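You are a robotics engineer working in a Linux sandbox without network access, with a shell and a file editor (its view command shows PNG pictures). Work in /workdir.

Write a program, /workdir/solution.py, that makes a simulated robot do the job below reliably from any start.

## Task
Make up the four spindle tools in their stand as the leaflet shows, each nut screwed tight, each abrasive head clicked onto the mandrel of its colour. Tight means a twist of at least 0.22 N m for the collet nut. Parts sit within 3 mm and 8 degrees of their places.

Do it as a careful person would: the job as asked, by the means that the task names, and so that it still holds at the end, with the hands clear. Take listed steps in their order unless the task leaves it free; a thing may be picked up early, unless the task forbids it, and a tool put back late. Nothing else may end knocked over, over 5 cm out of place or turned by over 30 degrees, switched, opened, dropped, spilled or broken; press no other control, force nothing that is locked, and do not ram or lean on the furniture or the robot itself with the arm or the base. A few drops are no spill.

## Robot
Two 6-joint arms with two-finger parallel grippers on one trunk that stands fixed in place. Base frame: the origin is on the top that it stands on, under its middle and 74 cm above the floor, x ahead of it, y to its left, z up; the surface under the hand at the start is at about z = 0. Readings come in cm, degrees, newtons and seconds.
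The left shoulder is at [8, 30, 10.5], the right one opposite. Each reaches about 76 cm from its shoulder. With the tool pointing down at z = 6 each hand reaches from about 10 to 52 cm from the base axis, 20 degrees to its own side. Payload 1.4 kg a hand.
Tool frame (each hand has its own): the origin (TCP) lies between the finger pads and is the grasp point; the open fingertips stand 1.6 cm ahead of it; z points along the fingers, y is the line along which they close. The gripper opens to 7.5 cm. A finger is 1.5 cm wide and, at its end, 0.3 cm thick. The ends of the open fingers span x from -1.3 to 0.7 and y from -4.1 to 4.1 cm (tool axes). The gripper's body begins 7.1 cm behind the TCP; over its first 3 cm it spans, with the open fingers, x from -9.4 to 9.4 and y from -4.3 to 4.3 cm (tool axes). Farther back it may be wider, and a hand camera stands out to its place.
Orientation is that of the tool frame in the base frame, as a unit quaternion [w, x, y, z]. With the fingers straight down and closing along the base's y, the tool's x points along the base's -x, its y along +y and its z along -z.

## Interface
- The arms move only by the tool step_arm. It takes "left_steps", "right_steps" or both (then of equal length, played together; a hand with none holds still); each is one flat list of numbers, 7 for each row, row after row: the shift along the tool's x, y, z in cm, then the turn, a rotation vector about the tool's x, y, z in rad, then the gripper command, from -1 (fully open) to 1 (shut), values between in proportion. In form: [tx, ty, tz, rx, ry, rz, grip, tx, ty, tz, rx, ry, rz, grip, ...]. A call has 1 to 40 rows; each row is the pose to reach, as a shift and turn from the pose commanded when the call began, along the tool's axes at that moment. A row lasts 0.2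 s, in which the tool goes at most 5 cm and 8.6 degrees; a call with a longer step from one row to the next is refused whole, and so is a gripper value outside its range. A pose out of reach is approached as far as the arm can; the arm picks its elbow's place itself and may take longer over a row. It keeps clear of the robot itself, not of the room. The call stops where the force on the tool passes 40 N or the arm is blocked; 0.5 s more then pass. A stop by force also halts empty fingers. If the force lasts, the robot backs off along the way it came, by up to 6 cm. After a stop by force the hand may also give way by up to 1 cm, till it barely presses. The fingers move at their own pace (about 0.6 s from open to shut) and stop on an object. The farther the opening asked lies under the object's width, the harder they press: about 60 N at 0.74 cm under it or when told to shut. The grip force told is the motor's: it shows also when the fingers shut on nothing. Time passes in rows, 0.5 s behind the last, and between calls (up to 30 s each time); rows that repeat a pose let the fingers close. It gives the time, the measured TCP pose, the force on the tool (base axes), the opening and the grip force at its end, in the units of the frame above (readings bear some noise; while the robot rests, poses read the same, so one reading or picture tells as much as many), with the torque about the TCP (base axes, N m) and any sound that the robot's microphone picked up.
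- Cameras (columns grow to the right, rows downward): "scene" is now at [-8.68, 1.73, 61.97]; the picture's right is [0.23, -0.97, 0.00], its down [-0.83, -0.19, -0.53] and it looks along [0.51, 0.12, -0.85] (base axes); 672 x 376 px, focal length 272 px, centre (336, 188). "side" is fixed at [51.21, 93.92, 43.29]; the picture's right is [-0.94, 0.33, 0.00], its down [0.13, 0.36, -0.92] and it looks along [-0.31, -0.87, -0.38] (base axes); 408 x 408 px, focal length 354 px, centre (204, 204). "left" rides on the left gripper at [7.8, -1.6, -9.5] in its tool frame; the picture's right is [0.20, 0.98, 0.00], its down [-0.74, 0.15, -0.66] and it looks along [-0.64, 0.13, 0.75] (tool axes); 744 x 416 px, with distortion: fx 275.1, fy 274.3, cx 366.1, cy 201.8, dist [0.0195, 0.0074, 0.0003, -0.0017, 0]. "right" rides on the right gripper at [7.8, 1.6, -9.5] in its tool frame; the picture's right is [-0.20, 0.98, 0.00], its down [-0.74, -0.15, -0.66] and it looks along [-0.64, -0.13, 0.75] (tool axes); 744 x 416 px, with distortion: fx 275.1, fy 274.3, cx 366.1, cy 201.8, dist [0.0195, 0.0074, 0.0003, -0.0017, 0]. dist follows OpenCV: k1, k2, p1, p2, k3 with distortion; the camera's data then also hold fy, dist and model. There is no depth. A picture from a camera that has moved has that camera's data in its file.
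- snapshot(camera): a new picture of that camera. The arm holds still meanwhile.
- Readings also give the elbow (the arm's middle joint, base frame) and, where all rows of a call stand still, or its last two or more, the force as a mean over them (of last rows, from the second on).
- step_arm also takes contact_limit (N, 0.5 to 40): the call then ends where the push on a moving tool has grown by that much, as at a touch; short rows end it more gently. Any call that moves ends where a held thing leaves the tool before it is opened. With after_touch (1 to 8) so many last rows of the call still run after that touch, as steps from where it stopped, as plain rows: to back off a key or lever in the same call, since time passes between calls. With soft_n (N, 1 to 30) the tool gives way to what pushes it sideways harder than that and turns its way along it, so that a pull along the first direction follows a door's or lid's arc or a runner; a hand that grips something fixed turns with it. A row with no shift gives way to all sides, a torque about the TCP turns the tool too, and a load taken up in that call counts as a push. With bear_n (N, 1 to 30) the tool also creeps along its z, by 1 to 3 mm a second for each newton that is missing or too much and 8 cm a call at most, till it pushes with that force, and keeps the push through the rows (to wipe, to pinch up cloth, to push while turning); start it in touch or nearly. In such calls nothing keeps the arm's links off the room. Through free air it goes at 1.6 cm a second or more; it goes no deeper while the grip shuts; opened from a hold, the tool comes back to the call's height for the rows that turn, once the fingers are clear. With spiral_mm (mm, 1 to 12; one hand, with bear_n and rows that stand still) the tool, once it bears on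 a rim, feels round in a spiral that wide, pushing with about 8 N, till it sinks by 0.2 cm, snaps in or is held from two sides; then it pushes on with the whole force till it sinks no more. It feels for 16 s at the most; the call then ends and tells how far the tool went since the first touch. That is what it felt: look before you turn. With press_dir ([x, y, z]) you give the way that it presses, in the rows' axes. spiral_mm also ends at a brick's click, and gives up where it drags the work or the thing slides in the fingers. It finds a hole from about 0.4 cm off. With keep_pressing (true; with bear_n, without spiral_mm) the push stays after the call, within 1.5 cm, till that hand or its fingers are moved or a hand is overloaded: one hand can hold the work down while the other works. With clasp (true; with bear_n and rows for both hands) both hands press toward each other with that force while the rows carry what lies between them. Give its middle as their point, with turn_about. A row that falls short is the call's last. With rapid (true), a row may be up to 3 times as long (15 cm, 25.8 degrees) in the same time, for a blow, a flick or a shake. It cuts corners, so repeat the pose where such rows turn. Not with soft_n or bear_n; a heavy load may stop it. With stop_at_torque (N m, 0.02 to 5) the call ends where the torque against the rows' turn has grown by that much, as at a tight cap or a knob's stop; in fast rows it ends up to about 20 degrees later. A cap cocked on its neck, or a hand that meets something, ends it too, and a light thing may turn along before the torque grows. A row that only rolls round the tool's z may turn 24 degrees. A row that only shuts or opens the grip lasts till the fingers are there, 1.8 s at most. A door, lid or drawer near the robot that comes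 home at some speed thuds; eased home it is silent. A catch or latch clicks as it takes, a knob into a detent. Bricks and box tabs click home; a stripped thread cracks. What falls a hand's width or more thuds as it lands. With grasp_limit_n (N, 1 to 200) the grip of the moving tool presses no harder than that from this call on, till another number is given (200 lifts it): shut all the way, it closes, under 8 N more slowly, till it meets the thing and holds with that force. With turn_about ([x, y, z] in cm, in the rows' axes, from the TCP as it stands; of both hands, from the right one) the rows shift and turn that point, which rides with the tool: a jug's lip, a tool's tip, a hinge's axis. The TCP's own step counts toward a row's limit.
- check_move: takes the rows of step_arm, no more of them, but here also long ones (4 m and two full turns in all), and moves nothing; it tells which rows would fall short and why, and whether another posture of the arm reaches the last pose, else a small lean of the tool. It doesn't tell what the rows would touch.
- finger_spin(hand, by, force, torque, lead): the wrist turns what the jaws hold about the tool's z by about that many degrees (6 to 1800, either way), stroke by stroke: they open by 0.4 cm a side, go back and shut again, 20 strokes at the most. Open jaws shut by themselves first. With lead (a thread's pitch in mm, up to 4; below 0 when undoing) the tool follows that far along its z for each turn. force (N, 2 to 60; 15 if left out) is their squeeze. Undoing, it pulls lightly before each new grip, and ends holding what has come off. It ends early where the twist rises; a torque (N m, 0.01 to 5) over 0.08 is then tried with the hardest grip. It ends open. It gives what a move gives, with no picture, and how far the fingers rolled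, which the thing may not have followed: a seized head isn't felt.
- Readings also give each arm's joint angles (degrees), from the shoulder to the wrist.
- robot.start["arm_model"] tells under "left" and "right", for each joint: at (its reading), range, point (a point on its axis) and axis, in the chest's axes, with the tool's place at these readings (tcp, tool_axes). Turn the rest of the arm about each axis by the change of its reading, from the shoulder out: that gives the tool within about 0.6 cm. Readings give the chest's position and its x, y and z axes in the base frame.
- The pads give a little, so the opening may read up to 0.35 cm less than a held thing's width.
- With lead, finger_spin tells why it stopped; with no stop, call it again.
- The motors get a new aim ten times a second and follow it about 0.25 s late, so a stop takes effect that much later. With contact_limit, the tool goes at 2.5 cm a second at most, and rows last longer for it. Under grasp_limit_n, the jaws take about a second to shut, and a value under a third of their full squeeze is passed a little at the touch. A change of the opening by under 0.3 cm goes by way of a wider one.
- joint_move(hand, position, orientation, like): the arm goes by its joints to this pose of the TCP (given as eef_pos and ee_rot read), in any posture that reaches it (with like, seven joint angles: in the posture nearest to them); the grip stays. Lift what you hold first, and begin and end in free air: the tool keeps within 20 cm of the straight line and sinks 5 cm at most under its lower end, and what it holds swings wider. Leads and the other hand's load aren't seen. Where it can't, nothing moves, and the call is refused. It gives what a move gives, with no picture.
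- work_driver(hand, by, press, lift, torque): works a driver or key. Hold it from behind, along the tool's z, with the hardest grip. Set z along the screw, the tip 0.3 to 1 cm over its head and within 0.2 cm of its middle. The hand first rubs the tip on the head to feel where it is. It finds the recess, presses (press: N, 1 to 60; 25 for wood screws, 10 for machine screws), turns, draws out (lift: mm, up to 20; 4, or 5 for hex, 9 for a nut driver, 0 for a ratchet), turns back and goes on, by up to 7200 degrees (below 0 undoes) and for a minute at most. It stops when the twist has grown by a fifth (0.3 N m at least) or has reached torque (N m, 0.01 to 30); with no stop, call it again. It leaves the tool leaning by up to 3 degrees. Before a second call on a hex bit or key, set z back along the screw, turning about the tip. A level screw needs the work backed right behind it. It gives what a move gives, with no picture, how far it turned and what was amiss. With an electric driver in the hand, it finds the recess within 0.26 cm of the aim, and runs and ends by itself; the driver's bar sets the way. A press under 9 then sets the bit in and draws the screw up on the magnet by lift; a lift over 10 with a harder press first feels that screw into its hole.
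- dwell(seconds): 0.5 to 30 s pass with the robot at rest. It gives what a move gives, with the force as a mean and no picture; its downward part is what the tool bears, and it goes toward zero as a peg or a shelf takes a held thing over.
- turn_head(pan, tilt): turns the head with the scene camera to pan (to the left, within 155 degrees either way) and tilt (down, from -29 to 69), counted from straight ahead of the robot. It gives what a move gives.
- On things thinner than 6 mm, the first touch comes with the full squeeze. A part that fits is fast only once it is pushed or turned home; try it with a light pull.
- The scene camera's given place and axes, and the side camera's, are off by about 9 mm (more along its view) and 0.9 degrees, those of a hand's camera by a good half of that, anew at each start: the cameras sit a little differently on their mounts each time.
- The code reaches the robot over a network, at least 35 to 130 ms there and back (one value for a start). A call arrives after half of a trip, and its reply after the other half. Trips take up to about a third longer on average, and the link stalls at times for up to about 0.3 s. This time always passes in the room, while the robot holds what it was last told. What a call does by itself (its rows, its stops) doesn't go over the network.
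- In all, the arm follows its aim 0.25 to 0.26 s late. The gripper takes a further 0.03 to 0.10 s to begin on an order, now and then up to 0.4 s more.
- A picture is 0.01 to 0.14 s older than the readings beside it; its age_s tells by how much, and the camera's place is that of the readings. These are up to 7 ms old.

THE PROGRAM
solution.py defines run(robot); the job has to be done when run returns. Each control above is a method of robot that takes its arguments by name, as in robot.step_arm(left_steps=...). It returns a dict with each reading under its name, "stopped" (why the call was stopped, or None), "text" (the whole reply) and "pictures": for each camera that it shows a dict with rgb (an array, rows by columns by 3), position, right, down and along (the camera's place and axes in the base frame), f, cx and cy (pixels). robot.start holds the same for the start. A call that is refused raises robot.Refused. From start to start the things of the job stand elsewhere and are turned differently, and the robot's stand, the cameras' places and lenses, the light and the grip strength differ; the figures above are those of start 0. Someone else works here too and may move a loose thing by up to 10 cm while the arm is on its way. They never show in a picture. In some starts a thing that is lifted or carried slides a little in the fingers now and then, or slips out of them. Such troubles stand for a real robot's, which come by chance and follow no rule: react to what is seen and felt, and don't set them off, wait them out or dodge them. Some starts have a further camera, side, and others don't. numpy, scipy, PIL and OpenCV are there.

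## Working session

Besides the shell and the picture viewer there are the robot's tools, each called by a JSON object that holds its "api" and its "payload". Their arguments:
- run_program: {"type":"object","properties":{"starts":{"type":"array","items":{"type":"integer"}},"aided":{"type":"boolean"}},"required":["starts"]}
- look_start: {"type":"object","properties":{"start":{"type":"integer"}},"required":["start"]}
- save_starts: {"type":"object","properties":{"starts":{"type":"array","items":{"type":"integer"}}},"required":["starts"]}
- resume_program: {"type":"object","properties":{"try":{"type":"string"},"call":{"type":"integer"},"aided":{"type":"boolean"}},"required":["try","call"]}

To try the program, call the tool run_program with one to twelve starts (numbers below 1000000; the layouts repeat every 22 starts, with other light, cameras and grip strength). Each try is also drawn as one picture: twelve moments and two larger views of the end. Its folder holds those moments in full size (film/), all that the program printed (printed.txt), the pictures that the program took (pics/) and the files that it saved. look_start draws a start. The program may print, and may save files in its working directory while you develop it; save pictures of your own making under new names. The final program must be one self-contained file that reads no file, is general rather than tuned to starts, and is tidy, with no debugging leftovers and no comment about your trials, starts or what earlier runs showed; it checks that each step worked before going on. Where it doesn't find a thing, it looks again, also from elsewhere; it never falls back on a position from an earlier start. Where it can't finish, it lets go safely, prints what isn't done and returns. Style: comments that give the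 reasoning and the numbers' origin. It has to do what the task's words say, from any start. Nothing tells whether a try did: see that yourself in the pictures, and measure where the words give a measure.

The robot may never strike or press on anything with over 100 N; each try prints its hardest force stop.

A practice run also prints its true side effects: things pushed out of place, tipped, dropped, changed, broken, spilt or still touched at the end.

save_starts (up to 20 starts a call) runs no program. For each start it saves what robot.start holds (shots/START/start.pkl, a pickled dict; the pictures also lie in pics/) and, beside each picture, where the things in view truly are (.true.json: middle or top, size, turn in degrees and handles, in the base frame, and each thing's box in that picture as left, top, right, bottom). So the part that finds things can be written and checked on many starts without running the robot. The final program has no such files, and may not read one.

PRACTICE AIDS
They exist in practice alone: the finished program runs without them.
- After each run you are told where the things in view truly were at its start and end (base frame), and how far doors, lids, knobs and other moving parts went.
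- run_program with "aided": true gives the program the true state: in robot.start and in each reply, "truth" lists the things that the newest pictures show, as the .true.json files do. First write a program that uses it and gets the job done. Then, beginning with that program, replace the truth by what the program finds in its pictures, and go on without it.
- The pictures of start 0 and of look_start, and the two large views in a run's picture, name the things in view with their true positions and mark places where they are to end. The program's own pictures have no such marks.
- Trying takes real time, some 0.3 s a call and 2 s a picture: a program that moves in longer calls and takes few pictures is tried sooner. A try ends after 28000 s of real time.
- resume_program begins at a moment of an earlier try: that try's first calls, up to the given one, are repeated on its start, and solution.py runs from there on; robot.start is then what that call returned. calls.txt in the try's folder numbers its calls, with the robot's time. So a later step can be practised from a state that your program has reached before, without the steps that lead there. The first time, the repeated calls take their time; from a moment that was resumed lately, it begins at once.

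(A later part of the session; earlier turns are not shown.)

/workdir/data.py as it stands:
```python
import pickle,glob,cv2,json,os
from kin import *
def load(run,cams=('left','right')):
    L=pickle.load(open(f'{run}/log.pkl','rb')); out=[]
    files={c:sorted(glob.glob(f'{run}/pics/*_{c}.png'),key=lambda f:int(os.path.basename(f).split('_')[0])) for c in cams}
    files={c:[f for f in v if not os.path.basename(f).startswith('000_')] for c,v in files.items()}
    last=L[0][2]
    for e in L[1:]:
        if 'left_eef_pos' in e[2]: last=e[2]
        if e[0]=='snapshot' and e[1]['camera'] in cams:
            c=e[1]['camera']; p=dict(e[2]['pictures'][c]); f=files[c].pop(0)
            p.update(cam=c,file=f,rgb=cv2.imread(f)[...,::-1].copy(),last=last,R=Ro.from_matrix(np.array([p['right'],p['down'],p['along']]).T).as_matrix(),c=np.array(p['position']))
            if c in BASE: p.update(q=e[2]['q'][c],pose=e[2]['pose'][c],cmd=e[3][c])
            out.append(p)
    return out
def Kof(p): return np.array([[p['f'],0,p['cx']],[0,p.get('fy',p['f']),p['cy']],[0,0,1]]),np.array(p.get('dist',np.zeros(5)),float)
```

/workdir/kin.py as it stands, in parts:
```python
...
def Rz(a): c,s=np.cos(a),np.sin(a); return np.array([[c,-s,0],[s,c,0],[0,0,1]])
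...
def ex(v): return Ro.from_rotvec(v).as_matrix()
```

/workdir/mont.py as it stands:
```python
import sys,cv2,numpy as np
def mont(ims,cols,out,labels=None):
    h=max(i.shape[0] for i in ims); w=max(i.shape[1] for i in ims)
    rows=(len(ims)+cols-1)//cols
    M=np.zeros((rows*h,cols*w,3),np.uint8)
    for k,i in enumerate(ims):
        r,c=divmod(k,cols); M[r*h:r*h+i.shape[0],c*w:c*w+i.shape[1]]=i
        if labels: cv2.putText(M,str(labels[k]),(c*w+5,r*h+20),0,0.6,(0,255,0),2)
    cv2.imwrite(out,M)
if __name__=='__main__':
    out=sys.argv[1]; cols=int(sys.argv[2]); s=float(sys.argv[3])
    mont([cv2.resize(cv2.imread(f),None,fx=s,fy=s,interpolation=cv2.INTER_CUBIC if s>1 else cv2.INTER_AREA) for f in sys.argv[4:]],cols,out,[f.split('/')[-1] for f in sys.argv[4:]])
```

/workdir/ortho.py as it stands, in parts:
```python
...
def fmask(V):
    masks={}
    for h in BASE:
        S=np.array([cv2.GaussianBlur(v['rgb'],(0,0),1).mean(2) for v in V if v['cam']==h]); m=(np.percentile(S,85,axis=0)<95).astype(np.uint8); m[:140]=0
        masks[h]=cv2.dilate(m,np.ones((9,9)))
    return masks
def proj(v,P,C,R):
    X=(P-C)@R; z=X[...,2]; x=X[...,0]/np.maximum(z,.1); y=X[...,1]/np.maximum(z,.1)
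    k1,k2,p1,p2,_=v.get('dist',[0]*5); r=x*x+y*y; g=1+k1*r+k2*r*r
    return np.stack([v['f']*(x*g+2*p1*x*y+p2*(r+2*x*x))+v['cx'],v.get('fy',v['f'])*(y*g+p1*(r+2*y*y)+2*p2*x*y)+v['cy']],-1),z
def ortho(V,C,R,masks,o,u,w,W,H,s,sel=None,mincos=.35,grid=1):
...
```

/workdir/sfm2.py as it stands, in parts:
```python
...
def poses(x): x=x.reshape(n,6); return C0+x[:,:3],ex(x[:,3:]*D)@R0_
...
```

View /workdir/tmp/a.png

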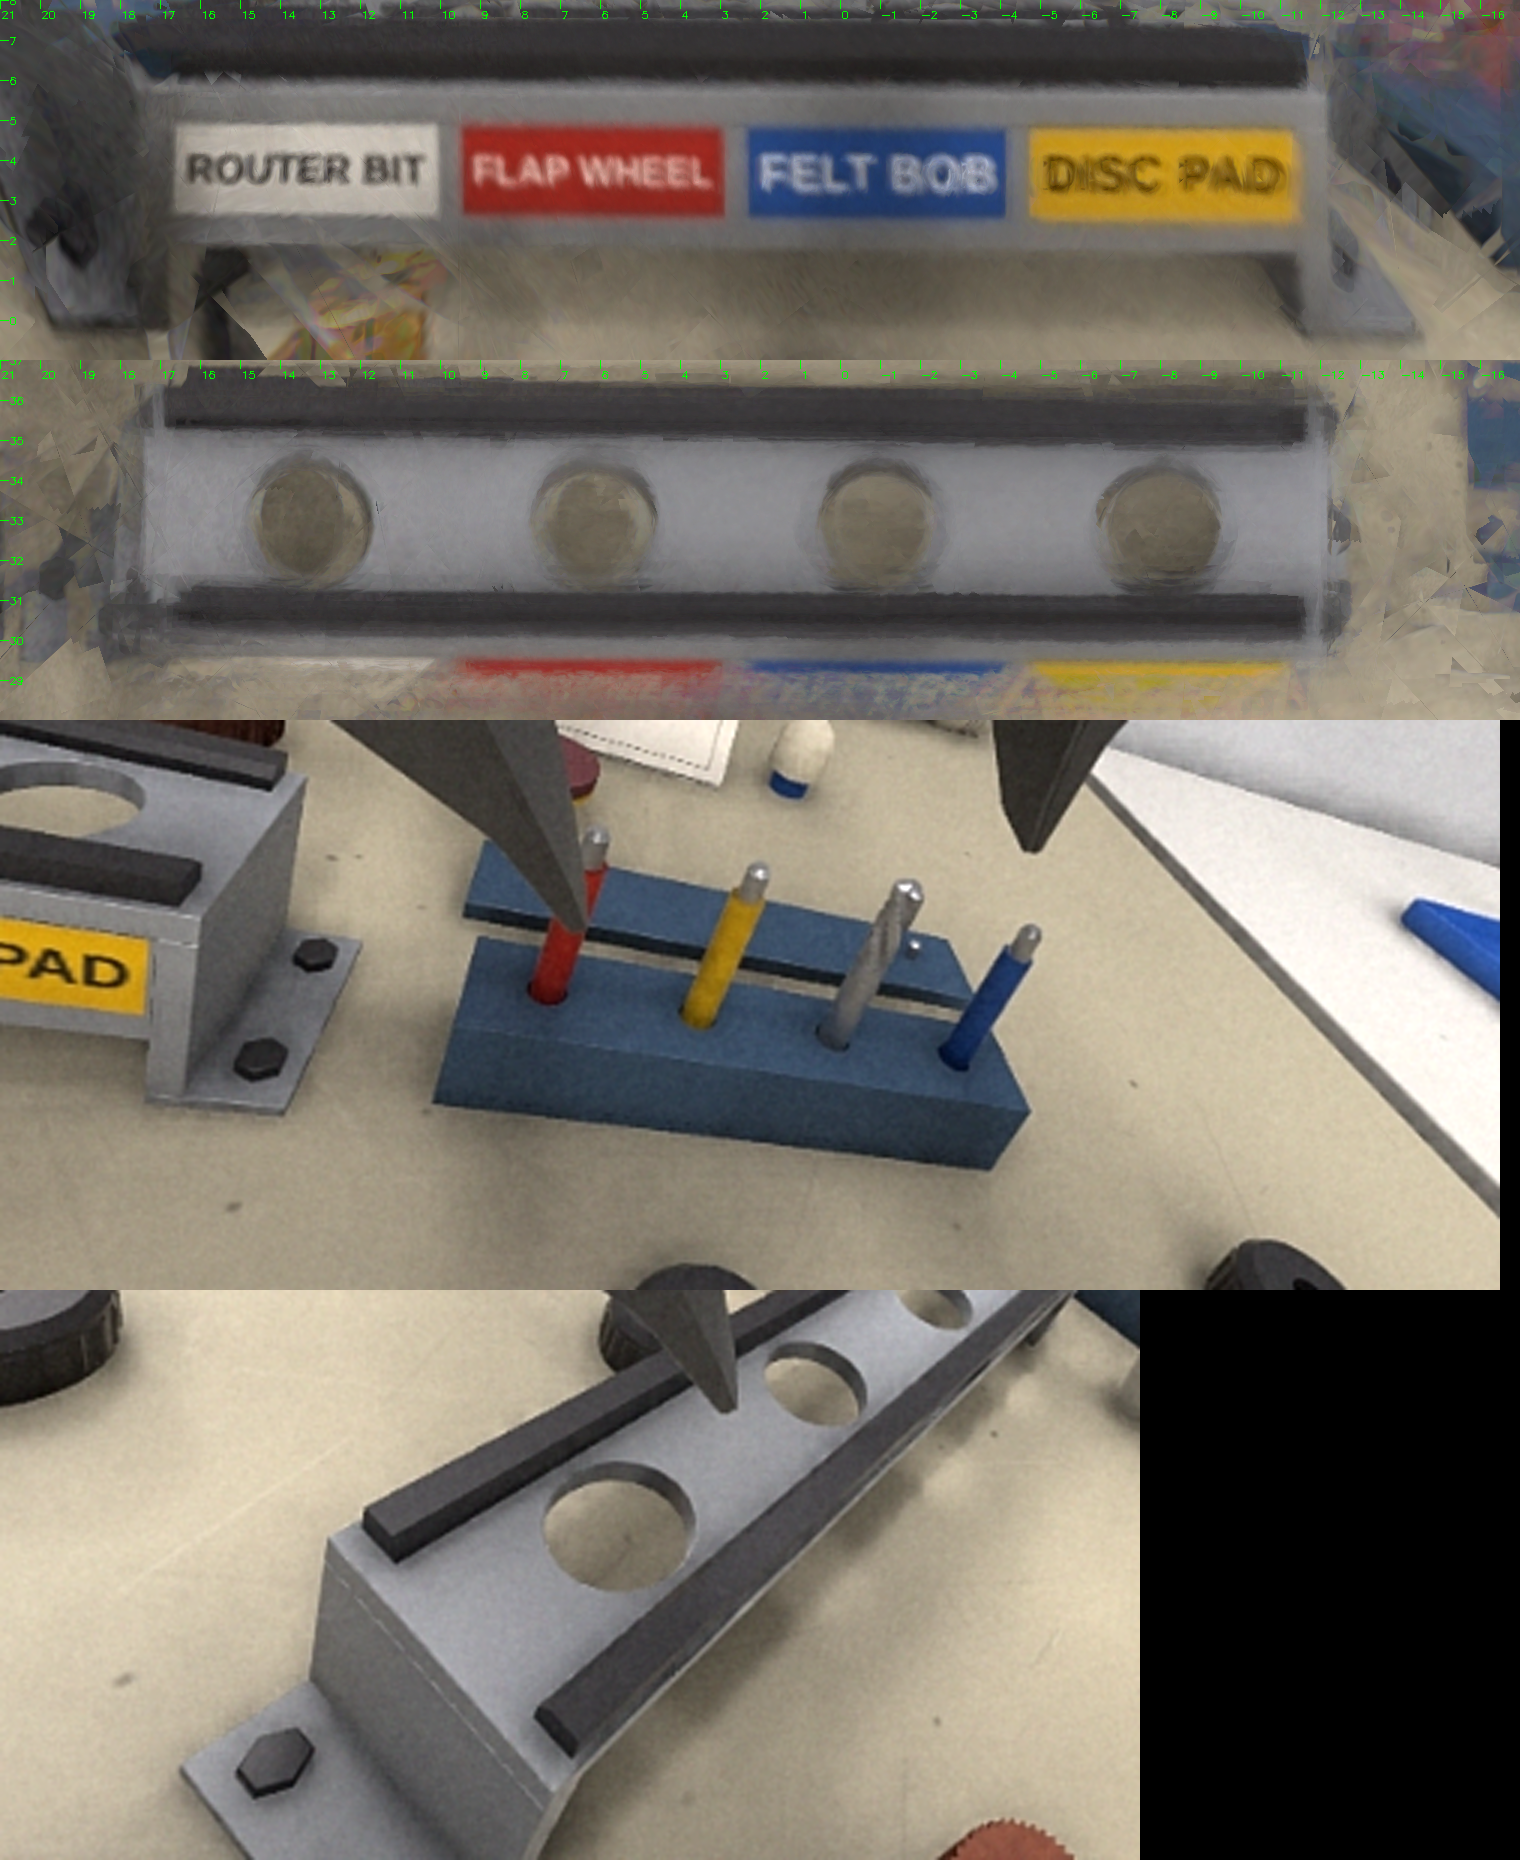

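```bash
cd /workdir; cat > eng.py <<'E'
import cv2
from scipy.spatial import ConvexHull
from kin import *
class Solid:
    def __init__(s,pts,mat,edges=True):
        s.pts=np.array(pts,float); s.mat=mat; h=ConvexHull(s.pts)
        _,first,face=np.unique(np.round(h.equations,4)+0.,axis=0,return_index=True,return_inverse=True); face=face.ravel()
        s.planes=h.equations[first]; s.centre=(s.pts.max(0)+s.pts.min(0))/2; s.radius=np.linalg.norm(s.pts-s.centre,axis=1).max()
        E=[(*np.delete(h.simplices[i],k),face[i],face[j]) for i,nb in enumerate(h.neighbors) for k,j in enumerate(nb) if face[i]<face[j]]
        s.edges=np.array(E if edges else np.zeros((0,4)),int)
class Shape:
    def __init__(s,specs):
        s.solids=[Solid(*a) for a in specs]; s.pts=np.vstack([a.pts for a in s.solids]); off=np.cumsum([0]+[len(a.pts) for a in s.solids])
        s.ends=np.vstack([a.edges[:,:2]+o for a,o in zip(s.solids,off)]); s.normals=np.vstack([a.planes[a.edges[:,2:],:3] for a in s.solids])
        s.owner=np.concatenate([[k]*len(a.edges) for k,a in enumerate(s.solids)]).astype(int)
        s.crease=(s.normals[:,0]*s.normals[:,1]).sum(1)<.88
        s.centre=(s.pts.max(0)+s.pts.min(0))/2; s.radius=np.linalg.norm(s.pts-s.centre,axis=1).max()
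def box(x0,x1,y0,y1,z0,z1): return [(x,y,z) for x in(x0,x1) for y in(y0,y1) for z in(z0,z1)]
def lathe(prof,x=0,y=0,n=24,flat=99):
    a=np.arange(n)*2*np.pi/n; k=1+(np.pi/n)**2/3
    return [(x+k*r*np.cos(t),y+np.clip(k*r*np.sin(t),-flat,flat),z) for r,z in prof for t in a]
class Body:
    def __init__(s,shape,p,R=np.eye(3),name=''): s.shape,s.p,s.R,s.name=shape,np.array(p,float),R,name
def near(o,d,c,r):
    v=c-o; t=d@v; return (v@v-t*t<r*r)&(t>-r)
def cast(o,d,bodies,TABLE=0):
    n=len(d); depth=np.where(d[:,2]<-1e-3,-o[2]/np.minimum(d[:,2],-1e-3),1e3); mat=np.full(n,TABLE); who=np.full(n,-1); nor=np.tile([0,0,1.],(n,1))
    for k,b in enumerate(bodies):
        I=np.flatnonzero(near(o,d,b.p+b.R@b.shape.centre,b.shape.radius))
        if not len(I): continue
        ob=(o-b.p)@b.R; db=d[I]@b.R
        for s in b.shape.solids:
            J=np.flatnonzero(near(ob,db,s.centre,s.radius))
            if not len(J): continue
            a=db[J]@s.planes[:,:3].T; t=-(s.planes[:,:3]@ob+s.planes[:,3])/np.where(a==0,1e-12,a)
            tin=np.where(a<0,t,-1e9); f=tin.argmax(1); tin=tin[np.arange(len(J)),f]
            hit=(tin<np.where(a>=0,t,1e9).min(1))&(tin>0)&(tin<depth[I[J]]); K=I[J[hit]]
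            depth[K]=tin[hit]; mat[K]=s.mat; who[K]=k; nor[K]=s.planes[f[hit],:3]@b.R.T
    return depth,mat,who,nor
class View:
    def __init__(s,p):
        s.K=np.array([[p['f'],0,p['cx']],[0,p.get('fy',p['f']),p['cy']],[0,0,1.]]); s.dist=np.array(p.get('dist',np.zeros(5)),float)
        s.c=np.array(p['position'],float); s.R=Ro.from_matrix(np.array([p['right'],p['down'],p['along']]).T).as_matrix()
        s.img=p['rgb'].astype(np.float32); s.h,s.w=s.img.shape[:2]; s.mask=None
    def project(s,P):
        X=(P-s.c)@s.R; z=np.maximum(X[...,2],.3); x=X[...,0]/z; y=X[...,1]/z
        k1,k2,p1,p2=s.dist[:4]; r=np.minimum(x*x+y*y,4); g=1+k1*r+k2*r*r
        u=np.stack([x*g+2*p1*x*y+p2*(r+2*x*x),y*g+p1*(r+2*y*y)+2*p2*x*y],-1)*s.K[[0,1],[0,1]]+s.K[:2,2]
        return np.where(X[...,2:]>.3,np.clip(u,-3000,3000),-3000)
    def rays(s,u):
        r=cv2.undistortPoints(np.ascontiguousarray(u,float).reshape(-1,1,2),s.K,s.dist)[:,0]; r=np.c_[r,np.ones(len(r))]@s.R.T
        return r/np.linalg.norm(r,axis=1,keepdims=True)
    def inside(s,u,m=3): return (u[...,0]>m)&(u[...,0]<s.w-1-m)&(u[...,1]>m)&(u[...,1]<s.h-1-m)
    def at(s,img,u):
        return cv2.remap(img,u.astype(np.float32),None,cv2.INTER_LINEAR,borderMode=cv2.BORDER_REPLICATE)
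def outline(v,bodies,use,step=3.,side=1.5):
    S=[]
    for k in use:
        b=bodies[k]; sh=b.shape; A,B=sh.pts[sh.ends[:,0]],sh.pts[sh.ends[:,1]]; o=(v.c-b.p)@b.R
        fr=np.einsum('ekj,ej->ek',sh.normals,o-A)>0
        E=np.flatnonzero((fr[:,0]!=fr[:,1])|(fr.all(1)&sh.crease))
        if not len(E): continue
        m=(A[E]+B[E])/2-o; dm=np.linalg.norm(m,axis=1)
        L=np.linalg.norm(np.cross(B[E]-A[E],m),axis=1)/dm**2*v.K[0,0]/step; cum=np.cumsum(L)
        t=np.arange(.5,cum[-1]); i=np.searchsorted(cum,t); f=(cum[i]-t)/L[i]; e=E[i]
        P=A[e]+f[:,None]*(B[e]-A[e]); T=B[e]-A[e]; T/=np.linalg.norm(T,axis=1,keepdims=True)
        S.append((np.full(len(e),k),e,f,P,P@b.R.T+b.p,T@b.R.T))
    if not S: return None
    who,e,f,loc,P,T=[np.concatenate(a) for a in zip(*S)]
    u=v.project(P); t=v.project(P+.01*T)-u; t/=np.linalg.norm(t,axis=1,keepdims=True)+1e-12; n=t[:,::-1]*[1,-1]
    g=v.inside(u,4)
    if v.mask is not None: g[g]&=v.mask[u[g,1].astype(int),u[g,0].astype(int)]==0
    who,e,f,loc,P,u,n=[a[g] for a in(who,e,f,loc,P,u,n)]
    if not len(u): return None
    d=P-v.c; L=np.linalg.norm(d,axis=1)
    dep,mat,hw,nor=[a.reshape(3,len(u),*a.shape[1:]) for a in cast(v.c,np.vstack([d/L[:,None],v.rays(u-side*n),v.rays(u+side*n)]),bodies)]
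    g=(dep[0]>L-.04)&(dep[1:].min(0)>L-1.2)&((mat[1]!=mat[2])|((nor[1]*nor[2]).sum(1)<.7))
    return dict(who=who[g],e=e[g],f=f[g],loc=loc[g],P=P[g],u=u[g],n=n[g],mat=mat[1:,g].T,nor=nor[1:,g].transpose(1,0,2))
def profiles(v,S,img,reach,st=.5):
    t=np.arange(-reach,reach+.01,st); u,n=S['u'],S['n']; tan=n[:,::-1]*[1,-1]
    return t,sum(v.at(img,(u+k*tan)[:,None]+t[None,:,None]*n[:,None]) for k in(-1,0,1))/3
def slope(v,P,n):
    u=v.project(P); return np.stack([((v.project(P+.01*e)-u)*n).sum(1)/.01 for e in np.eye(3)],1)
E
cat > mod.py <<'E'
from eng import *
MATS='table blue hole grey rail white red lblue yellow through steel black brass nut brown felt maroon bore bit'.split(); M={m:i for i,m in enumerate(MATS)}
DIM=dict(sx=2.9,sy=14.7,sz=5.6,th=.5,wy=14.1,ap=1.9,ri=1.95,ro=2.75,ry=14.3,rz=6.2,fy=16.8,fz=.3,pit=7.15,hr=1.58,lw=3.25,l0=2.6,l1=4.85,bx=1.8,by=15.8,br=.55,bz=.65,
 kx=6.4,kz=5.0,kp=3.5,kr=1.58, mx=1.8,my=9.0,mz=2.5, px=1.8,py=9.0,pz=.4,pp=4.55,pr=.3,ph=.8, qx=1.9,qy=10.3,qp=7.7,
 c0=.85,c1=1.55,cz1=4.9,cf=2.3,cfl=1.9,cz2=6.3,cn=1.6,cb=1.3, or0=.95,or1=1.17,oz1=.4,oz2=2.9,or2=.9,ob=.5,
 n0=1.95,n1=2.1,nz1=.2,nz2=2.1,n2=1.9,nb=.62, mr=.5,ms=7.1,mp=.32,
 wh=1.0,wz=1.5,wr=2.2,wi=1.0, fh=1.0,fz1=1.3,fr=1.6,fz2=3.4,f1=1.2,fz3=4.5,f2=.5, dh=1.0,dz=1.7,dr=2.5,dz1=2.1,dz2=2.6,dz0=1.5)
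def specs(d):
    from types import SimpleNamespace as N
    d=N(**d); m=N(**M); S={}
    disc=lambda r,z,x=0,y=0,t=.005: lathe([(r,z-.01),(r,z+t)],x,y)
    s=[(box(-d.sx,d.sx,-d.sy,d.sy,d.sz-d.th,d.sz),m.grey),(box(-d.sx,-d.sx+.3,-d.sy,d.sy,d.ap,d.sz),m.grey)]
    for k in(-1,1):
        s+=[(box(k*d.ri,k*d.ro,-d.ry,d.ry,d.sz,d.rz),m.rail),(box(-d.sx,d.sx,k*d.wy,k*d.sy,0,d.sz),m.grey),(box(-d.sx,d.sx,k*d.wy,k*d.fy,0,d.fz),m.grey)]
        s+=[(lathe([(d.br,d.fz),(d.br,d.bz)],j*d.bx,k*d.by,8),m.rail) for j in(-1,1)]
    for k,c in enumerate((m.white,m.red,m.lblue,m.yellow)):
        y=(1.5-k)*d.pit; s+=[(disc(d.hr,d.sz,0,y),m.through),(box(-d.sx-.01,-d.sx+.01,y-d.lw,y+d.lw,d.l0,d.l1),c)]
    S['stand']=s
    S['block']=[(box(-d.kx,d.kx,-d.kx,d.kx,0,d.kz),m.blue)]+[(disc(d.kr,d.kz,i*d.kp,j*d.kp),m.hole) for i in(-1,1) for j in(-1,1)]
    S['rack']=[(box(-d.mx,d.mx,-d.my,d.my,0,d.mz),m.blue)]
    S['strip4']=[(box(-d.px,d.px,-d.py,d.py,0,d.pz),m.blue)]+[(lathe([(d.pr,d.pz),(d.pr,d.ph)],0,k*d.pp,8),m.steel) for k in(-1.5,-.5,.5,1.5)]
    S['strip3']=[(box(-d.qx,d.qx,-d.qy,d.qy,0,d.pz),m.blue)]+[(lathe([(d.pr,d.pz),(d.pr,d.ph)],0,k*d.qp,8),m.steel) for k in(-1,0,1)]
    a=np.arcsin(d.cfl/d.cf); fl=[(k*d.cf*np.cos(t),d.cf*np.sin(t),z) for k in(-1,1) for t in np.linspace(-a,a,9) for z in(d.cz1,d.cz2)]
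    S['collet chuck']=[(lathe([(d.c0,0),(d.c1,d.cz1)]),m.steel),(fl,m.black),(lathe([(d.cn,d.cz2),(d.cn,9.6)]),m.steel),(disc(d.cb,9.6),m.bore)]
    S['spring collet']=[(lathe([(d.or0,0),(d.or1,d.oz1),(d.or1,d.oz2),(d.or2,3.3)]),m.brass),(disc(d.ob,3.3),m.bore)]
    S['collet nut']=[(lathe([(d.n0,0),(d.n1,d.nz1),(d.n1,d.nz2),(d.n2,2.3)]),m.nut),(disc(d.nb,2.3),m.hole)]
    for n,c in(('red',m.red),('blue',m.lblue),('yellow',m.yellow)): S[n+' mandrel']=[(lathe([(d.mr,0),(d.mr,d.ms)]),c),(lathe([(d.mp,d.ms),(d.mp,8.2),(d.mp-.1,8.3)],n=12),m.steel)]
    S['router bit']=[(lathe([(d.mr,0),(d.mr,8.8),(.3,9)]),m.bit)]
    S['flap wheel']=[(lathe([(d.wh,0),(d.wh,d.wz)]),m.red),(lathe([(d.wr,d.wz),(d.wr,3.75)]),m.brown),(disc(d.wi,3.75,t=.05),m.red)]
    S['felt bob']=[(lathe([(d.fh,0),(d.fh,d.fz1)]),m.lblue),(lathe([(d.fr,d.fz1),(d.fr,d.fz2),(d.f1,d.fz3),(d.f2,5)]),m.felt)]
    S['disc pad']=[(lathe([(d.dh,0),(d.dh,d.dz0)]),m.yellow),(lathe([(d.dh,d.dz0),(d.dr,d.dz),(d.dr,d.dz1)]),m.yellow),(lathe([(d.dr,d.dz1),(d.dr,d.dz2)]),m.maroon)]
    return S
E
cat > meas.py <<'E'
from ortho import *
from mod import *
import sys,os
V=load('runs/005_start6');masks=fmask(V)
def init():
    C,R=pickle.load(open('tmp/poses.pkl','rb'))
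    B=[('stand',32.5,2.3,0,0),('block',35.5,29.6,0,0),('rack',32.5,-27.05,0,0),('strip4',24,31.2,0,0),('strip3',39.7,-27.5,0,0),('felt bob',47,-30,0,0),('disc pad',46.5,-17,0,0)]
    for t in pickle.load(open('runs/003_start6/../006_start7/log.pkl','rb'))[:0]: pass
    th=json.load(open('shots/6/pics/000_scene.true.json'))['things']
    B+=[(t['name'],*t['centre'][:2],t['foot_top_z'][0],t['yaw']*D) for t in th]
    return C-[0,.3,0],R,[list(b) for b in B],dict(DIM)
def draw(v,S,s=2):
    I=cv2.resize(cv2.convertScaleAbs(v.img[...,::-1],alpha=1.3),None,fx=s,fy=s,interpolation=cv2.INTER_CUBIC)
    for u in S['u']: cv2.circle(I,tuple(int(a) for a in ((u+.5)*s-.5)*16),10,(0,255,0),-1,cv2.LINE_AA,4)
    return I
if __name__=='__main__':
    C,R,B,dim=pickle.load(open('tmp/meas.pkl','rb')) if os.path.exists('tmp/meas.pkl') else init()
    for k in DIM: dim.setdefault(k,DIM[k])
    dim={k:dim[k] for k in DIM}
    for a in sys.argv[2:]:
        k,x=a.split('=')
        if k in dim: dim[k]=float(x)
        else: B[int(k)][1:3]=eval(x)
    W=[View(p) for p in V]; keys=list(dim); nv,nb,nd=len(V),len(B),len(keys)
    truth=init()[2]
    for reach in eval(sys.argv[1]):
        sp=specs(dim); SH={k:Shape(s) for k,s in sp.items()}
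        dP={k:np.zeros((len(SH[k].pts),3,nd)) for k in SH}
        for j,key in enumerate(keys):
            s2=specs({**dim,key:dim[key]+1e-3})
            for k in SH: dP[k][:,:,j]=(np.vstack([np.array(a[0]) for a in s2[k]])-SH[k].pts)/1e-3
        bodies=[Body(SH[b[0]],b[1:4],Rz(b[4])) for b in B]
        N=nv*6+nb*3+nd; H=np.zeros((N,N)); g=np.zeros(N); rs=[]
        for k,v in enumerate(W):
            v.c,v.R,v.mask=C[k],R[k],masks[V[k]['cam']]; S=outline(v,bodies,range(nb),2.5)
            t,pr=profiles(v,S,np.sqrt(v.img+8)*12,reach+1); G=np.linalg.norm(pr[:,2:]-pr[:,:-2],axis=2); t=t[1:-1]
            pk=(G[:,1:-1]>=G[:,2:])&(G[:,1:-1]>G[:,:-2]); sc=np.where(pk,np.minimum(G[:,1:-1],15)*np.exp(-.5*(t[1:-1]/(reach*.6))**2),0); i=sc.argmax(1)+1; a=np.arange(len(i))
            r=t[i]+.25*(G[a,i+1]-G[a,i-1])/(2*G[a,i]-G[a,i+1]-G[a,i-1]+1e-6); good=(sc.max(1)>0)&(G[a,i]>5); r=np.where(good,r,0)
            w=good*np.minimum(G[a,i]/15,1)**2/(1+(r/(reach*.25))**2)
            Jp=slope(v,S['P'],S['n']); J=np.zeros((len(r),N)); J[:,k*6:k*6+3]=-Jp; J[:,k*6+3:k*6+6]=-np.cross(S['P']-v.c,Jp)
            for bi,b in enumerate(bodies):
                m=np.flatnonzero(S['who']==bi); o=nv*6+bi*3
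                J[m,o:o+2]=Jp[m,:2]; J[m,o+2]=np.cross(S['P'][m]-b.p,Jp[m])[:,2]*(B[bi][0]=='collet chuck' or 0<bi<5)
                e=b.shape.ends[S['e'][m]]; f=S['f'][m,None,None]; d=dP[B[bi][0]]
                J[m,-nd:]=np.einsum('ni,nij->nj',Jp[m]@b.R,d[e[:,0]]*(1-f)+d[e[:,1]]*f)
            H+=J.T@(J*w[:,None]); g+=J.T@(w*r); rs.append(r[good])
        damp=np.r_[np.tile([5]*3+[3000]*3,nv),np.tile([20,20,100],nb),np.full(nd,300.)]; H+=np.diag(damp)
        for bi in range(7,nb):
            for j in(0,1): o=nv*6+bi*3+j; H[o,o]+=2e4; g[o]+=2e4*(truth[bi][1+j]-B[bi][1+j])
        x=np.linalg.solve(H,g); X=x[:nv*6].reshape(-1,6); C=C+X[:,:3]; R=ex(X[:,3:])@R
        for bi,b in enumerate(B): d=x[nv*6+bi*3:]; b[1]+=d[0];b[2]+=d[1];b[4]+=d[2]
        for j,key in enumerate(keys): dim[key]+=x[-nd+j]
        rs=np.concatenate(rs); print(reach,len(rs),np.median(abs(rs)).round(3),end='; ')
    print(); print(' '.join(f'{k}={x:.2f}' for k,x in dim.items()))
    print([(b[0],round(float(b[1]),2),round(float(b[2]),2),round(float(b[4]/D),1)) for b in B[:7]]); print(np.round([[b[1]-t[1],b[2]-t[2]] for b,t in zip(B[7:],truth[7:])],2).T)
    pickle.dump((C,R,B,dim),open('tmp/meas.pkl','wb'))
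    ims=[]
    for n in('060_left','069_right','074_right'):
        k=[i for i,p in enumerate(V) if n in p['file']][0]; v=W[k]; v.c,v.R=C[k],R[k]; ims.append(draw(v,outline(v,bodies,range(nb),2.5))[:480][::-1,::-1])
    cv2.imwrite('tmp/a.png',np.vstack(ims))
E
export OMP_NUM_THREADS=1; rm -f tmp/meas.pkl; time python3 meas.py "[8,6,5,4,3,3,2,2]"
```

```text
8 89584 1.628; 6 89683 1.036; 5 88814 0.783; 4 88163 0.614; 3 86999 0.51; 3 87584 0.46; 2 85051 0.404; 2 85380 0.381; 
sx=3.10 sy=14.99 sz=6.00 th=1.04 wy=14.20 ap=2.00 ri=1.97 ro=3.07 ry=14.48 rz=6.40 fy=17.13 fz=0.27 pit=7.20 hr=1.59 lw=3.21 l0=2.80 l1=4.97 bx=2.01 by=16.17 br=0.52 bz=0.70 kx=6.49 kz=5.14 kp=3.60 kr=1.65 mx=1.80 my=9.00 mz=2.94 px=1.80 py=9.01 pz=0.69 pp=4.49 pr=0.22 ph=1.33 qx=1.98 qy=10.49 qp=7.80 c0=0.83 c1=1.55 cz1=4.61 cf=2.26 cfl=1.86 cz2=6.18 cn=1.57 cb=1.31 or0=0.93 or1=1.12 oz1=0.51 oz2=3.21 or2=0.86 ob=0.56 n0=2.06 n1=2.11 nz1=0.16 nz2=1.81 n2=1.80 nb=0.57 mr=0.45 ms=8.04 mp=0.30 wh=1.08 wz=1.40 wr=2.12 wi=1.03 fh=1.20 fz1=1.43 fr=1.66 fz2=3.39 f1=1.23 fz3=4.51 f2=0.56 dh=0.64 dz=2.51 dr=2.81 dz1=2.78 dz2=3.10 dz0=1.50
[('stand', 33.0, 2.48, 0.0), ('block', 36.02, 29.99, -0.0), ('rack', 32.48, -27.01, -0.0), ('strip4', 24.02, 31.51, -0.0), ('strip3', 40.49, -27.82, -0.0), ('felt bob', 47.72, -29.99, 0.0), ('disc pad', 46.8, -17.61, 0.0)]
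[[-0.02  0.   -0.   -0.    0.    0.    0.01  0.02  0.    0.01 -0.    0.   -0.01 -0.03  0.    0.02]
 [ 0.    0.    0.   -0.01  0.    0.01  0.01 -0.   -0.   -0.01  0.   -0.    0.01  0.01 -0.02 -0.  ]]
real	0m17.708s
user	0m17.347s
sys	0m0.364s
```

View /workdir/tmp/a.png

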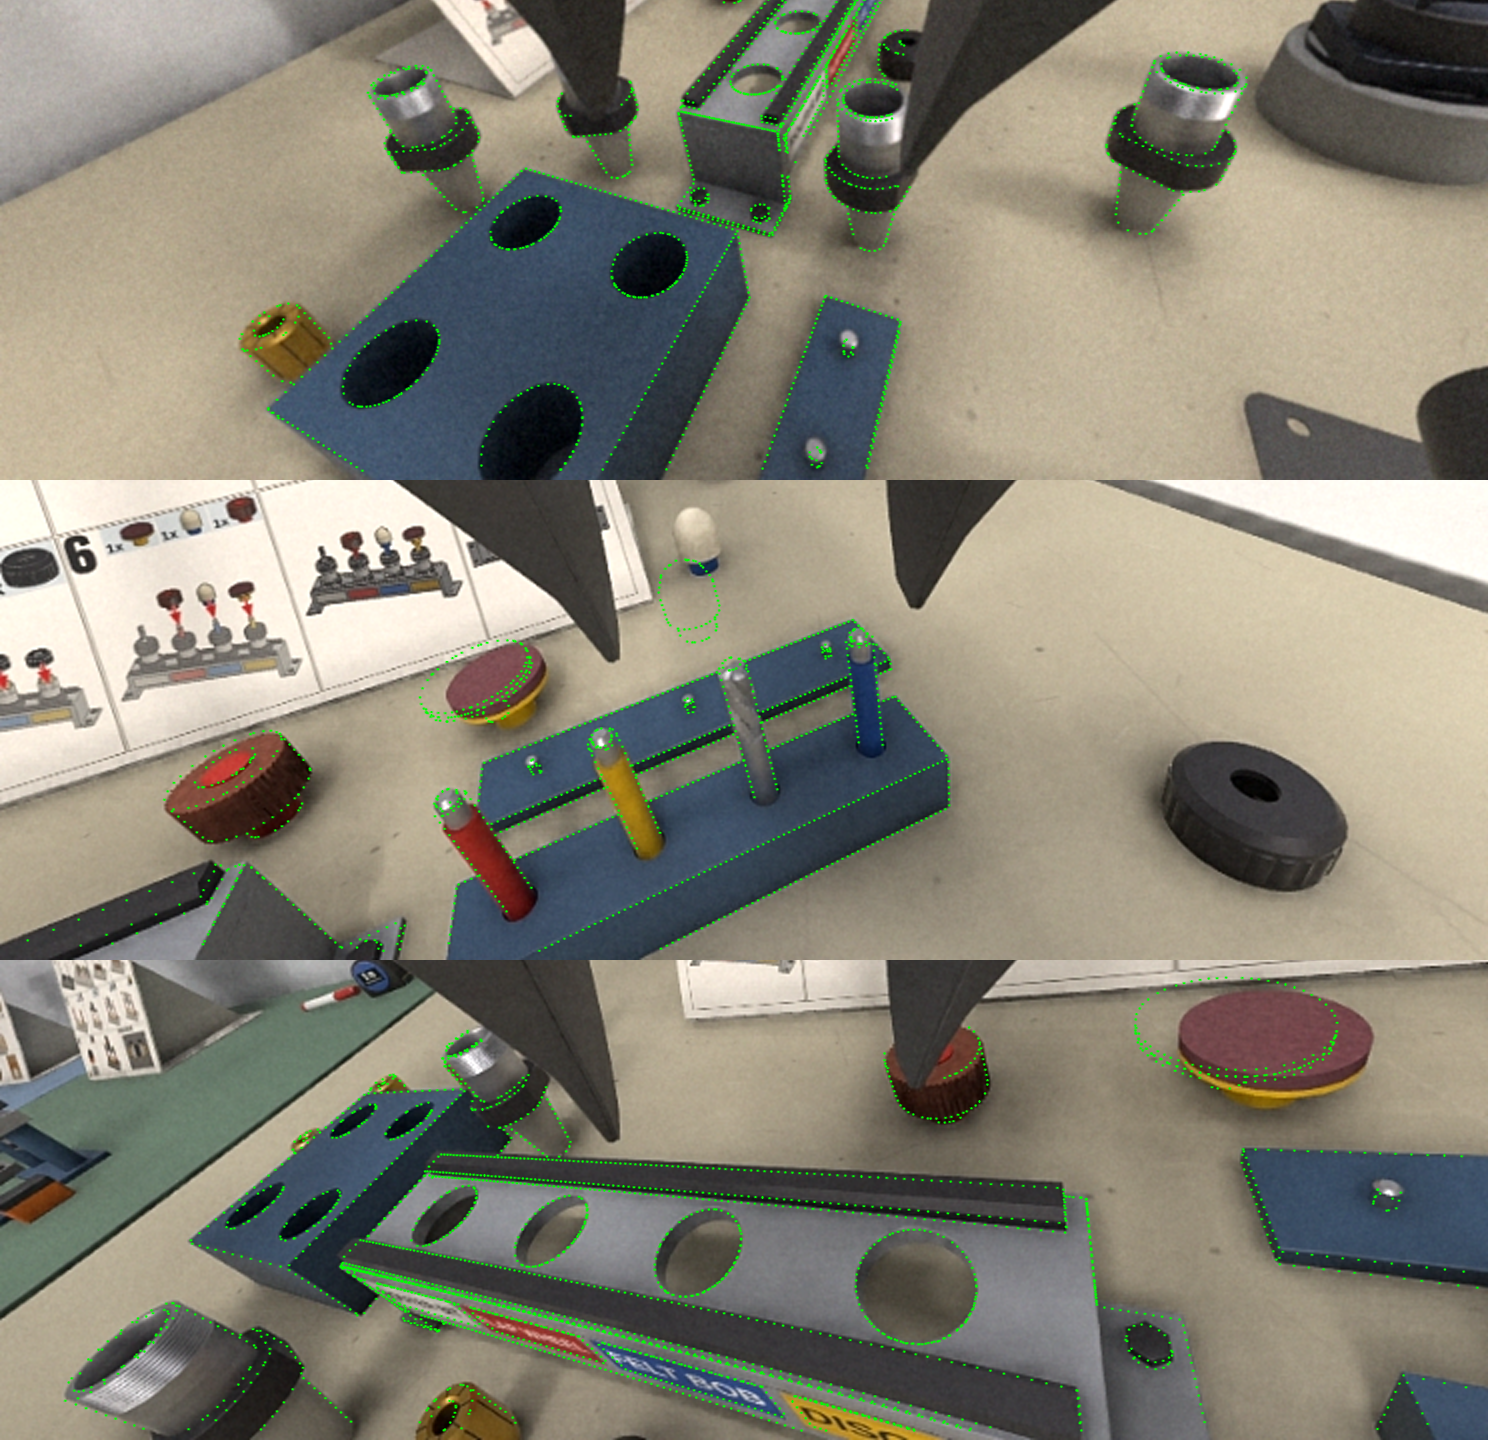

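```bash
cd /workdir; export OMP_NUM_THREADS=1; python3 - <<'E'
from ortho import *
from mont import mont
V=load('runs/005_start6');C,R,B,dim=pickle.load(open('tmp/meas.pkl','rb'));m=fmask(V)
a=ortho(V,C,R,m,[62,-12,2.6],[0,-1,0],[-1,0,0],38,40,12,grid=2,mincos=.2)
# side-on rectified views of single parts, from the nearest cameras
def sideview(P,h,w,n,s=45,lo=0):
    P=np.array(P,float); out=[]
    for k in np.argsort(np.linalg.norm(C-P,axis=1)*(1+2*np.abs((C-P)[:,2])/np.linalg.norm(C-P,axis=1))):
        u,z=proj(V[k],P+[0,0,h/2],C[k],R[k])
        if z<3 or not(30<u[0]<714 and 30<u[1]<386) or m[V[k]['cam']][int(u[1])-15:int(u[1])+15,int(u[0])-15:int(u[0])+15].any(): continue
        d=P+[0,0,h/2]-C[k]; d/=np.linalg.norm(d); r=np.cross(d,[0,0,1]); r/=np.linalg.norm(r); up=np.cross(r,d)
        a,b=np.meshgrid(np.linspace(-w/2,w/2,300),np.linspace(w/2,-w/2,300)); X=P+[0,0,h/2]+a[...,None]*r+b[...,None]*up
        out.append(cv2.convertScaleAbs(cv2.remap(V[k]['rgb'],proj(V[k],X,C[k],R[k])[0].astype(np.float32),None,cv2.INTER_CUBIC)[...,::-1],alpha=1.5))
        if len(out)==n: break
    return out
ims=sideview([35.3,-12,6],.6,3,4)+sideview([30.7,-12,6],.6,3,1)+sideview([26.7,8.6,0],3.3,4.6,3)+sideview([39.3,43.8,0],3.3,4.6,2)+sideview([24.8,17.9,0],9.6,11,3)+sideview([23.5,-24.8,0],2.3,5.5,2)+sideview([32.5,-20.3,7],1.7,3,2)+sideview([45.3,-6.9,0],3.8,6,1)+sideview([46.3,-19.4,0],3,7,2)
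mont(ims,5,'tmp/a.png'); b=cv2.imread('tmp/a.png'); a=cv2.copyMakeBorder(a,0,0,0,b.shape[1]-a.shape[1],0);cv2.imwrite('tmp/a.png',np.vstack([b,a]))
E
```

```text
(no output)
```

View /workdir/tmp/a.png

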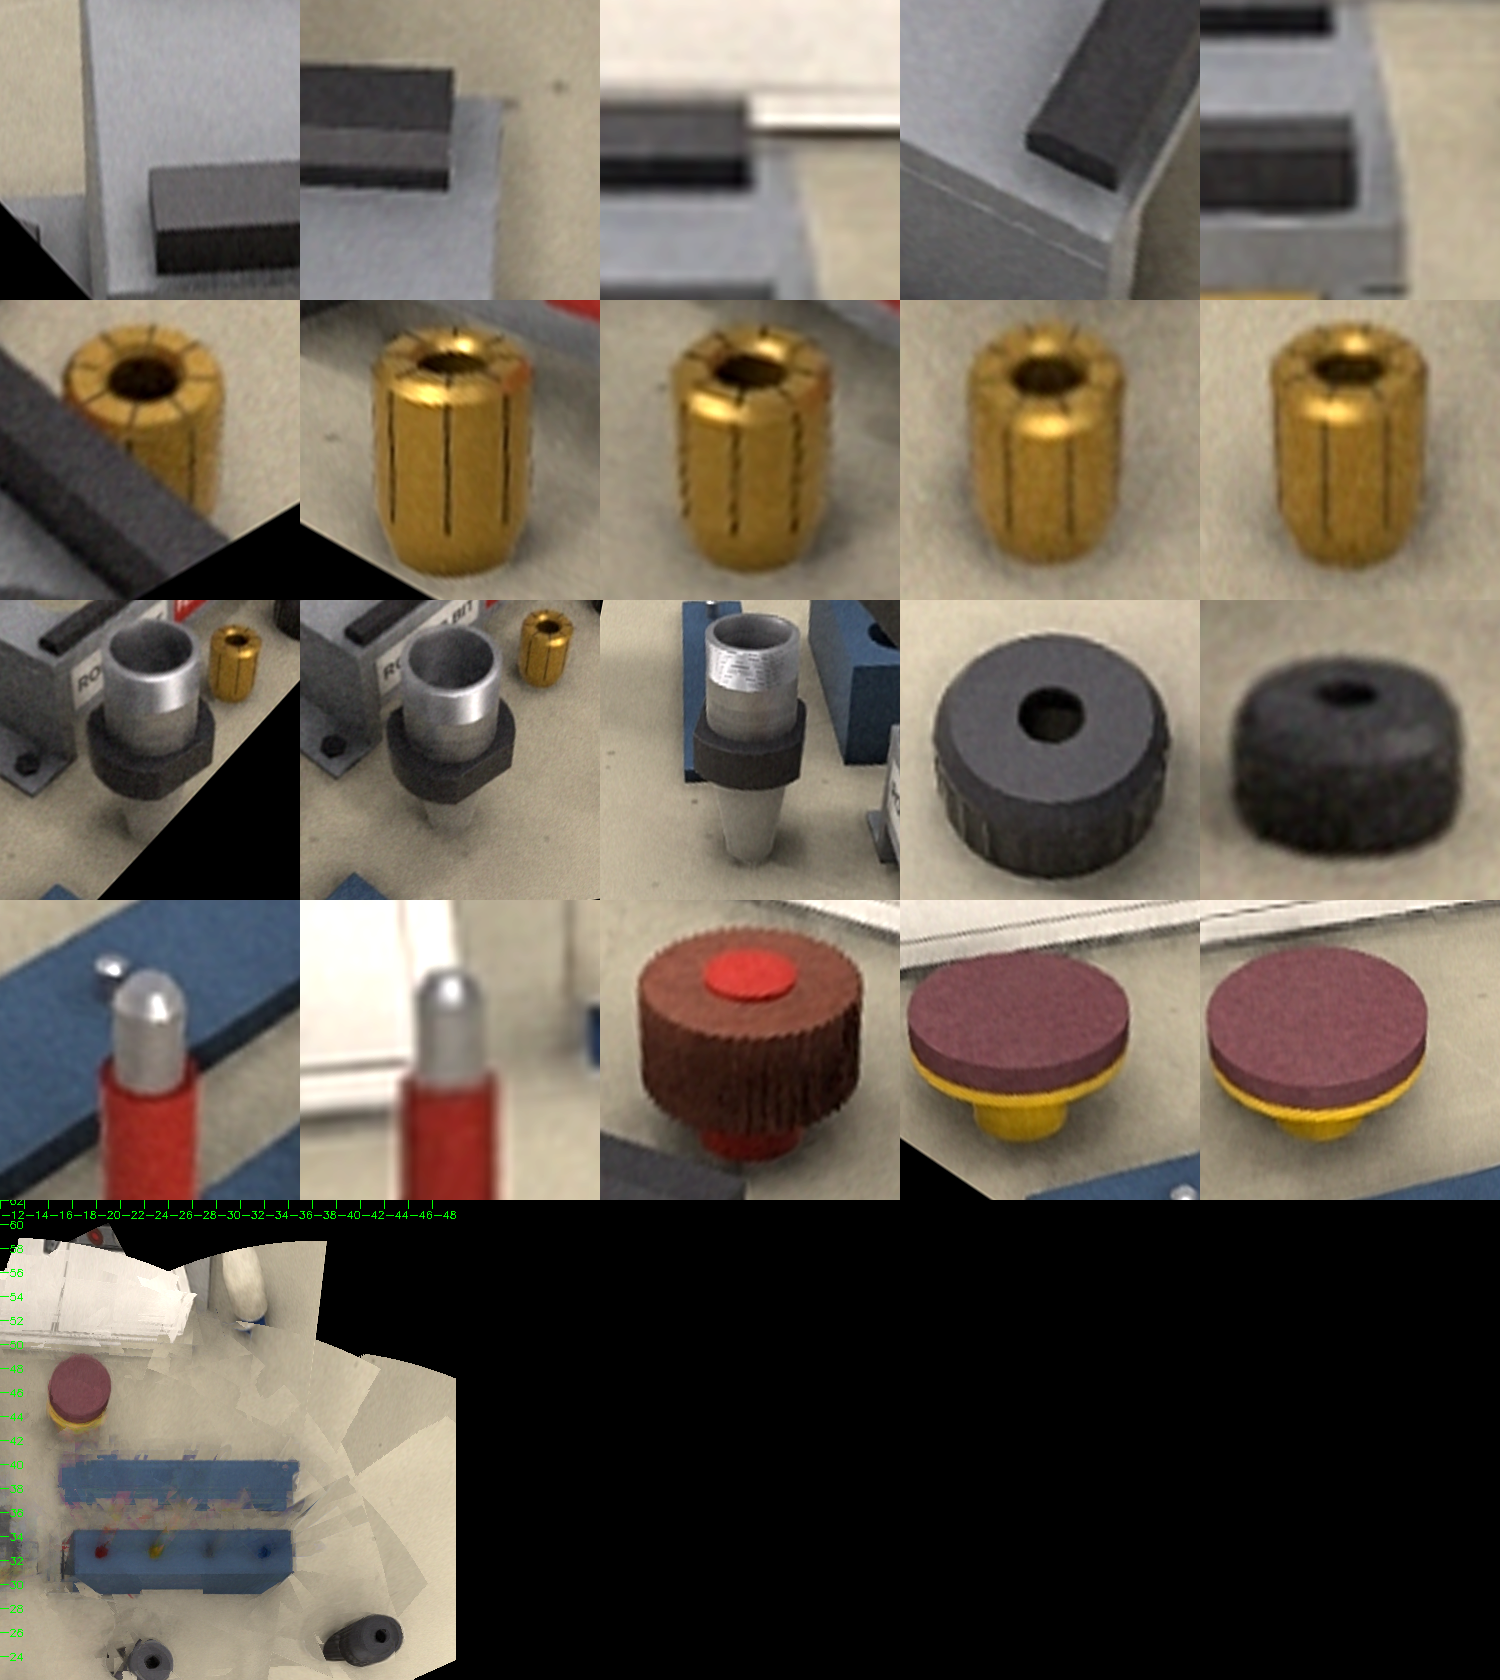

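```bash
cd /workdir; export OMP_NUM_THREADS=1; python3 - <<'E'
import re,pickle
s=open('mod.py').read()
s=s.replace("(box(k*d.ri,k*d.ro,-d.ry,d.ry,d.sz,d.rz),m.rail)","([(k*x,y,z) for y in(-d.ry,d.ry) for x,z in((d.ri,d.sz),(d.ri,d.rc),(d.rt,d.rz),(d.ro,d.rz),(d.ro,d.sz))],m.rail)")
s=s.replace("ri=1.95,","rc=6.3,rt=2.3,ri=1.95,")
s=s.replace("(d.mp,8.2),(d.mp-.1,8.3)","(d.mp,8.0),(d.mp*.7,8.22),(.1,8.3)")
open('mod.py','w').write(s)
s=open('eng.py').read()
s=s.replace("""        m=(A[E]+B[E])/2-o; dm=np.linalg.norm(m,axis=1)
        L=np.linalg.norm(np.cross(B[E]-A[E],m),axis=1)/dm**2*v.K[0,0]/step; cum=np.cumsum(L)
        t=np.arange(.5,cum[-1]); i=np.searchsorted(cum,t); f=(cum[i]-t)/L[i]; e=E[i]
""","""        cuts=np.ceil(np.linalg.norm(B[E]-A[E],axis=1)/2).astype(int); E=np.repeat(E,cuts)
        f0=np.arange(len(E))-np.repeat(np.cumsum(cuts)-cuts,cuts); cuts=np.repeat(cuts,cuts)
        m=A[E]+(B[E]-A[E])*((f0+.5)/cuts)[:,None]-o; dm=np.maximum(np.linalg.norm(m,axis=1),4)
        L=np.linalg.norm(np.cross(B[E]-A[E],m),axis=1)/dm**2*v.K[0,0]/step/cuts; cum=np.cumsum(L)
        t=np.arange(.5,cum[-1]); i=np.searchsorted(cum,t); f=(f0[i]+(cum[i]-t)/L[i])/cuts[i]; e=E[i]
""")
open('eng.py','w').write(s)
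C,R,B,dim=pickle.load(open('tmp/meas.pkl','rb'))
B.append(['collet nut',25.5,-43.2,0,0]); pickle.dump((C,R,B,dim),open('tmp/meas.pkl','wb'))
s=open('meas.py').read()
s=s.replace("range(7,nb):","range(7,23):"); s=s.replace("for b in B[:7]]","for b in B[:7]+B[23:]]")
open('meas.py','w').write(s)
E
python3 meas.py "[6,5,4,3,3,2,2,2,1.5,1.5,1.5,1.5]" ri=1.95 ro=2.9 rz=6.7 rc=6.3 rt=2.3 th=.4 ms=7.2 mp=.35 mr=.5 oz1=.8 or0=.85 oz2=3.05 or2=.9 or1=1.17 dh=1.1 dz0=1.5 dz=2.0 dz1=2.3 dz2=2.9 dr=2.6 5=55.3,-33.7 6=46.5,-18.7 pz=.8 ph=1.4 wz=1.4
```

```text
6 94949 0.507; 5 93723 0.371; 4 92750 0.339; 3 91577 0.318; 3 91735 0.303; 2 90714 0.289; 2 90800 0.278; 2 90856 0.272; 1.5 89477 0.259; 1.5 89565 0.249; 1.5 89585 0.239; 1.5 89522 0.23; 
sx=3.15 sy=15.01 sz=6.02 th=0.55 wy=14.23 ap=2.12 rc=6.39 rt=2.20 ri=1.98 ro=3.00 ry=14.50 rz=6.69 fy=17.19 fz=0.39 pit=7.21 hr=1.60 lw=3.23 l0=2.91 l1=5.06 bx=2.01 by=16.20 br=0.53 bz=0.75 kx=6.49 kz=5.17 kp=3.60 kr=1.65 mx=1.80 my=9.00 mz=2.96 px=1.79 py=8.99 pz=0.72 pp=4.49 pr=0.27 ph=1.47 qx=1.99 qy=10.50 qp=7.81 c0=0.84 c1=1.55 cz1=4.66 cf=2.29 cfl=1.88 cz2=6.17 cn=1.59 cb=1.30 or0=0.91 or1=1.20 oz1=1.13 oz2=3.10 or2=1.05 ob=0.59 n0=2.06 n1=2.11 nz1=0.10 nz2=1.81 n2=1.80 nb=0.57 mr=0.47 ms=7.21 mp=0.36 wh=1.01 wz=1.48 wr=2.16 wi=0.89 fh=1.05 fz1=1.37 fr=1.58 fz2=3.49 f1=1.13 fz3=4.42 f2=0.36 dh=1.01 dz=2.34 dr=2.49 dz1=2.34 dz2=3.00 dz0=1.66
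[('stand', 33.01, 2.5, 0.0), ('block', 36.03, 30.02, 0.0), ('rack', 32.52, -27.03, -0.0), ('strip4', 24.02, 31.54, -0.0), ('strip3', 40.56, -27.85, -0.1), ('felt bob', 55.12, -32.46, 0.0), ('disc pad', 46.27, -18.64, 0.0), ('collet nut', 25.78, -43.84, 0.0)]
[[-0.02  0.   -0.   -0.    0.01  0.    0.01  0.03  0.    0.01 -0.   -0.01 -0.01 -0.03 -0.02  0.02]
 [-0.01  0.    0.   -0.01  0.    0.01  0.03 -0.01 -0.   -0.01  0.01  0.    0.    0.02 -0.02 -0.  ]]
```

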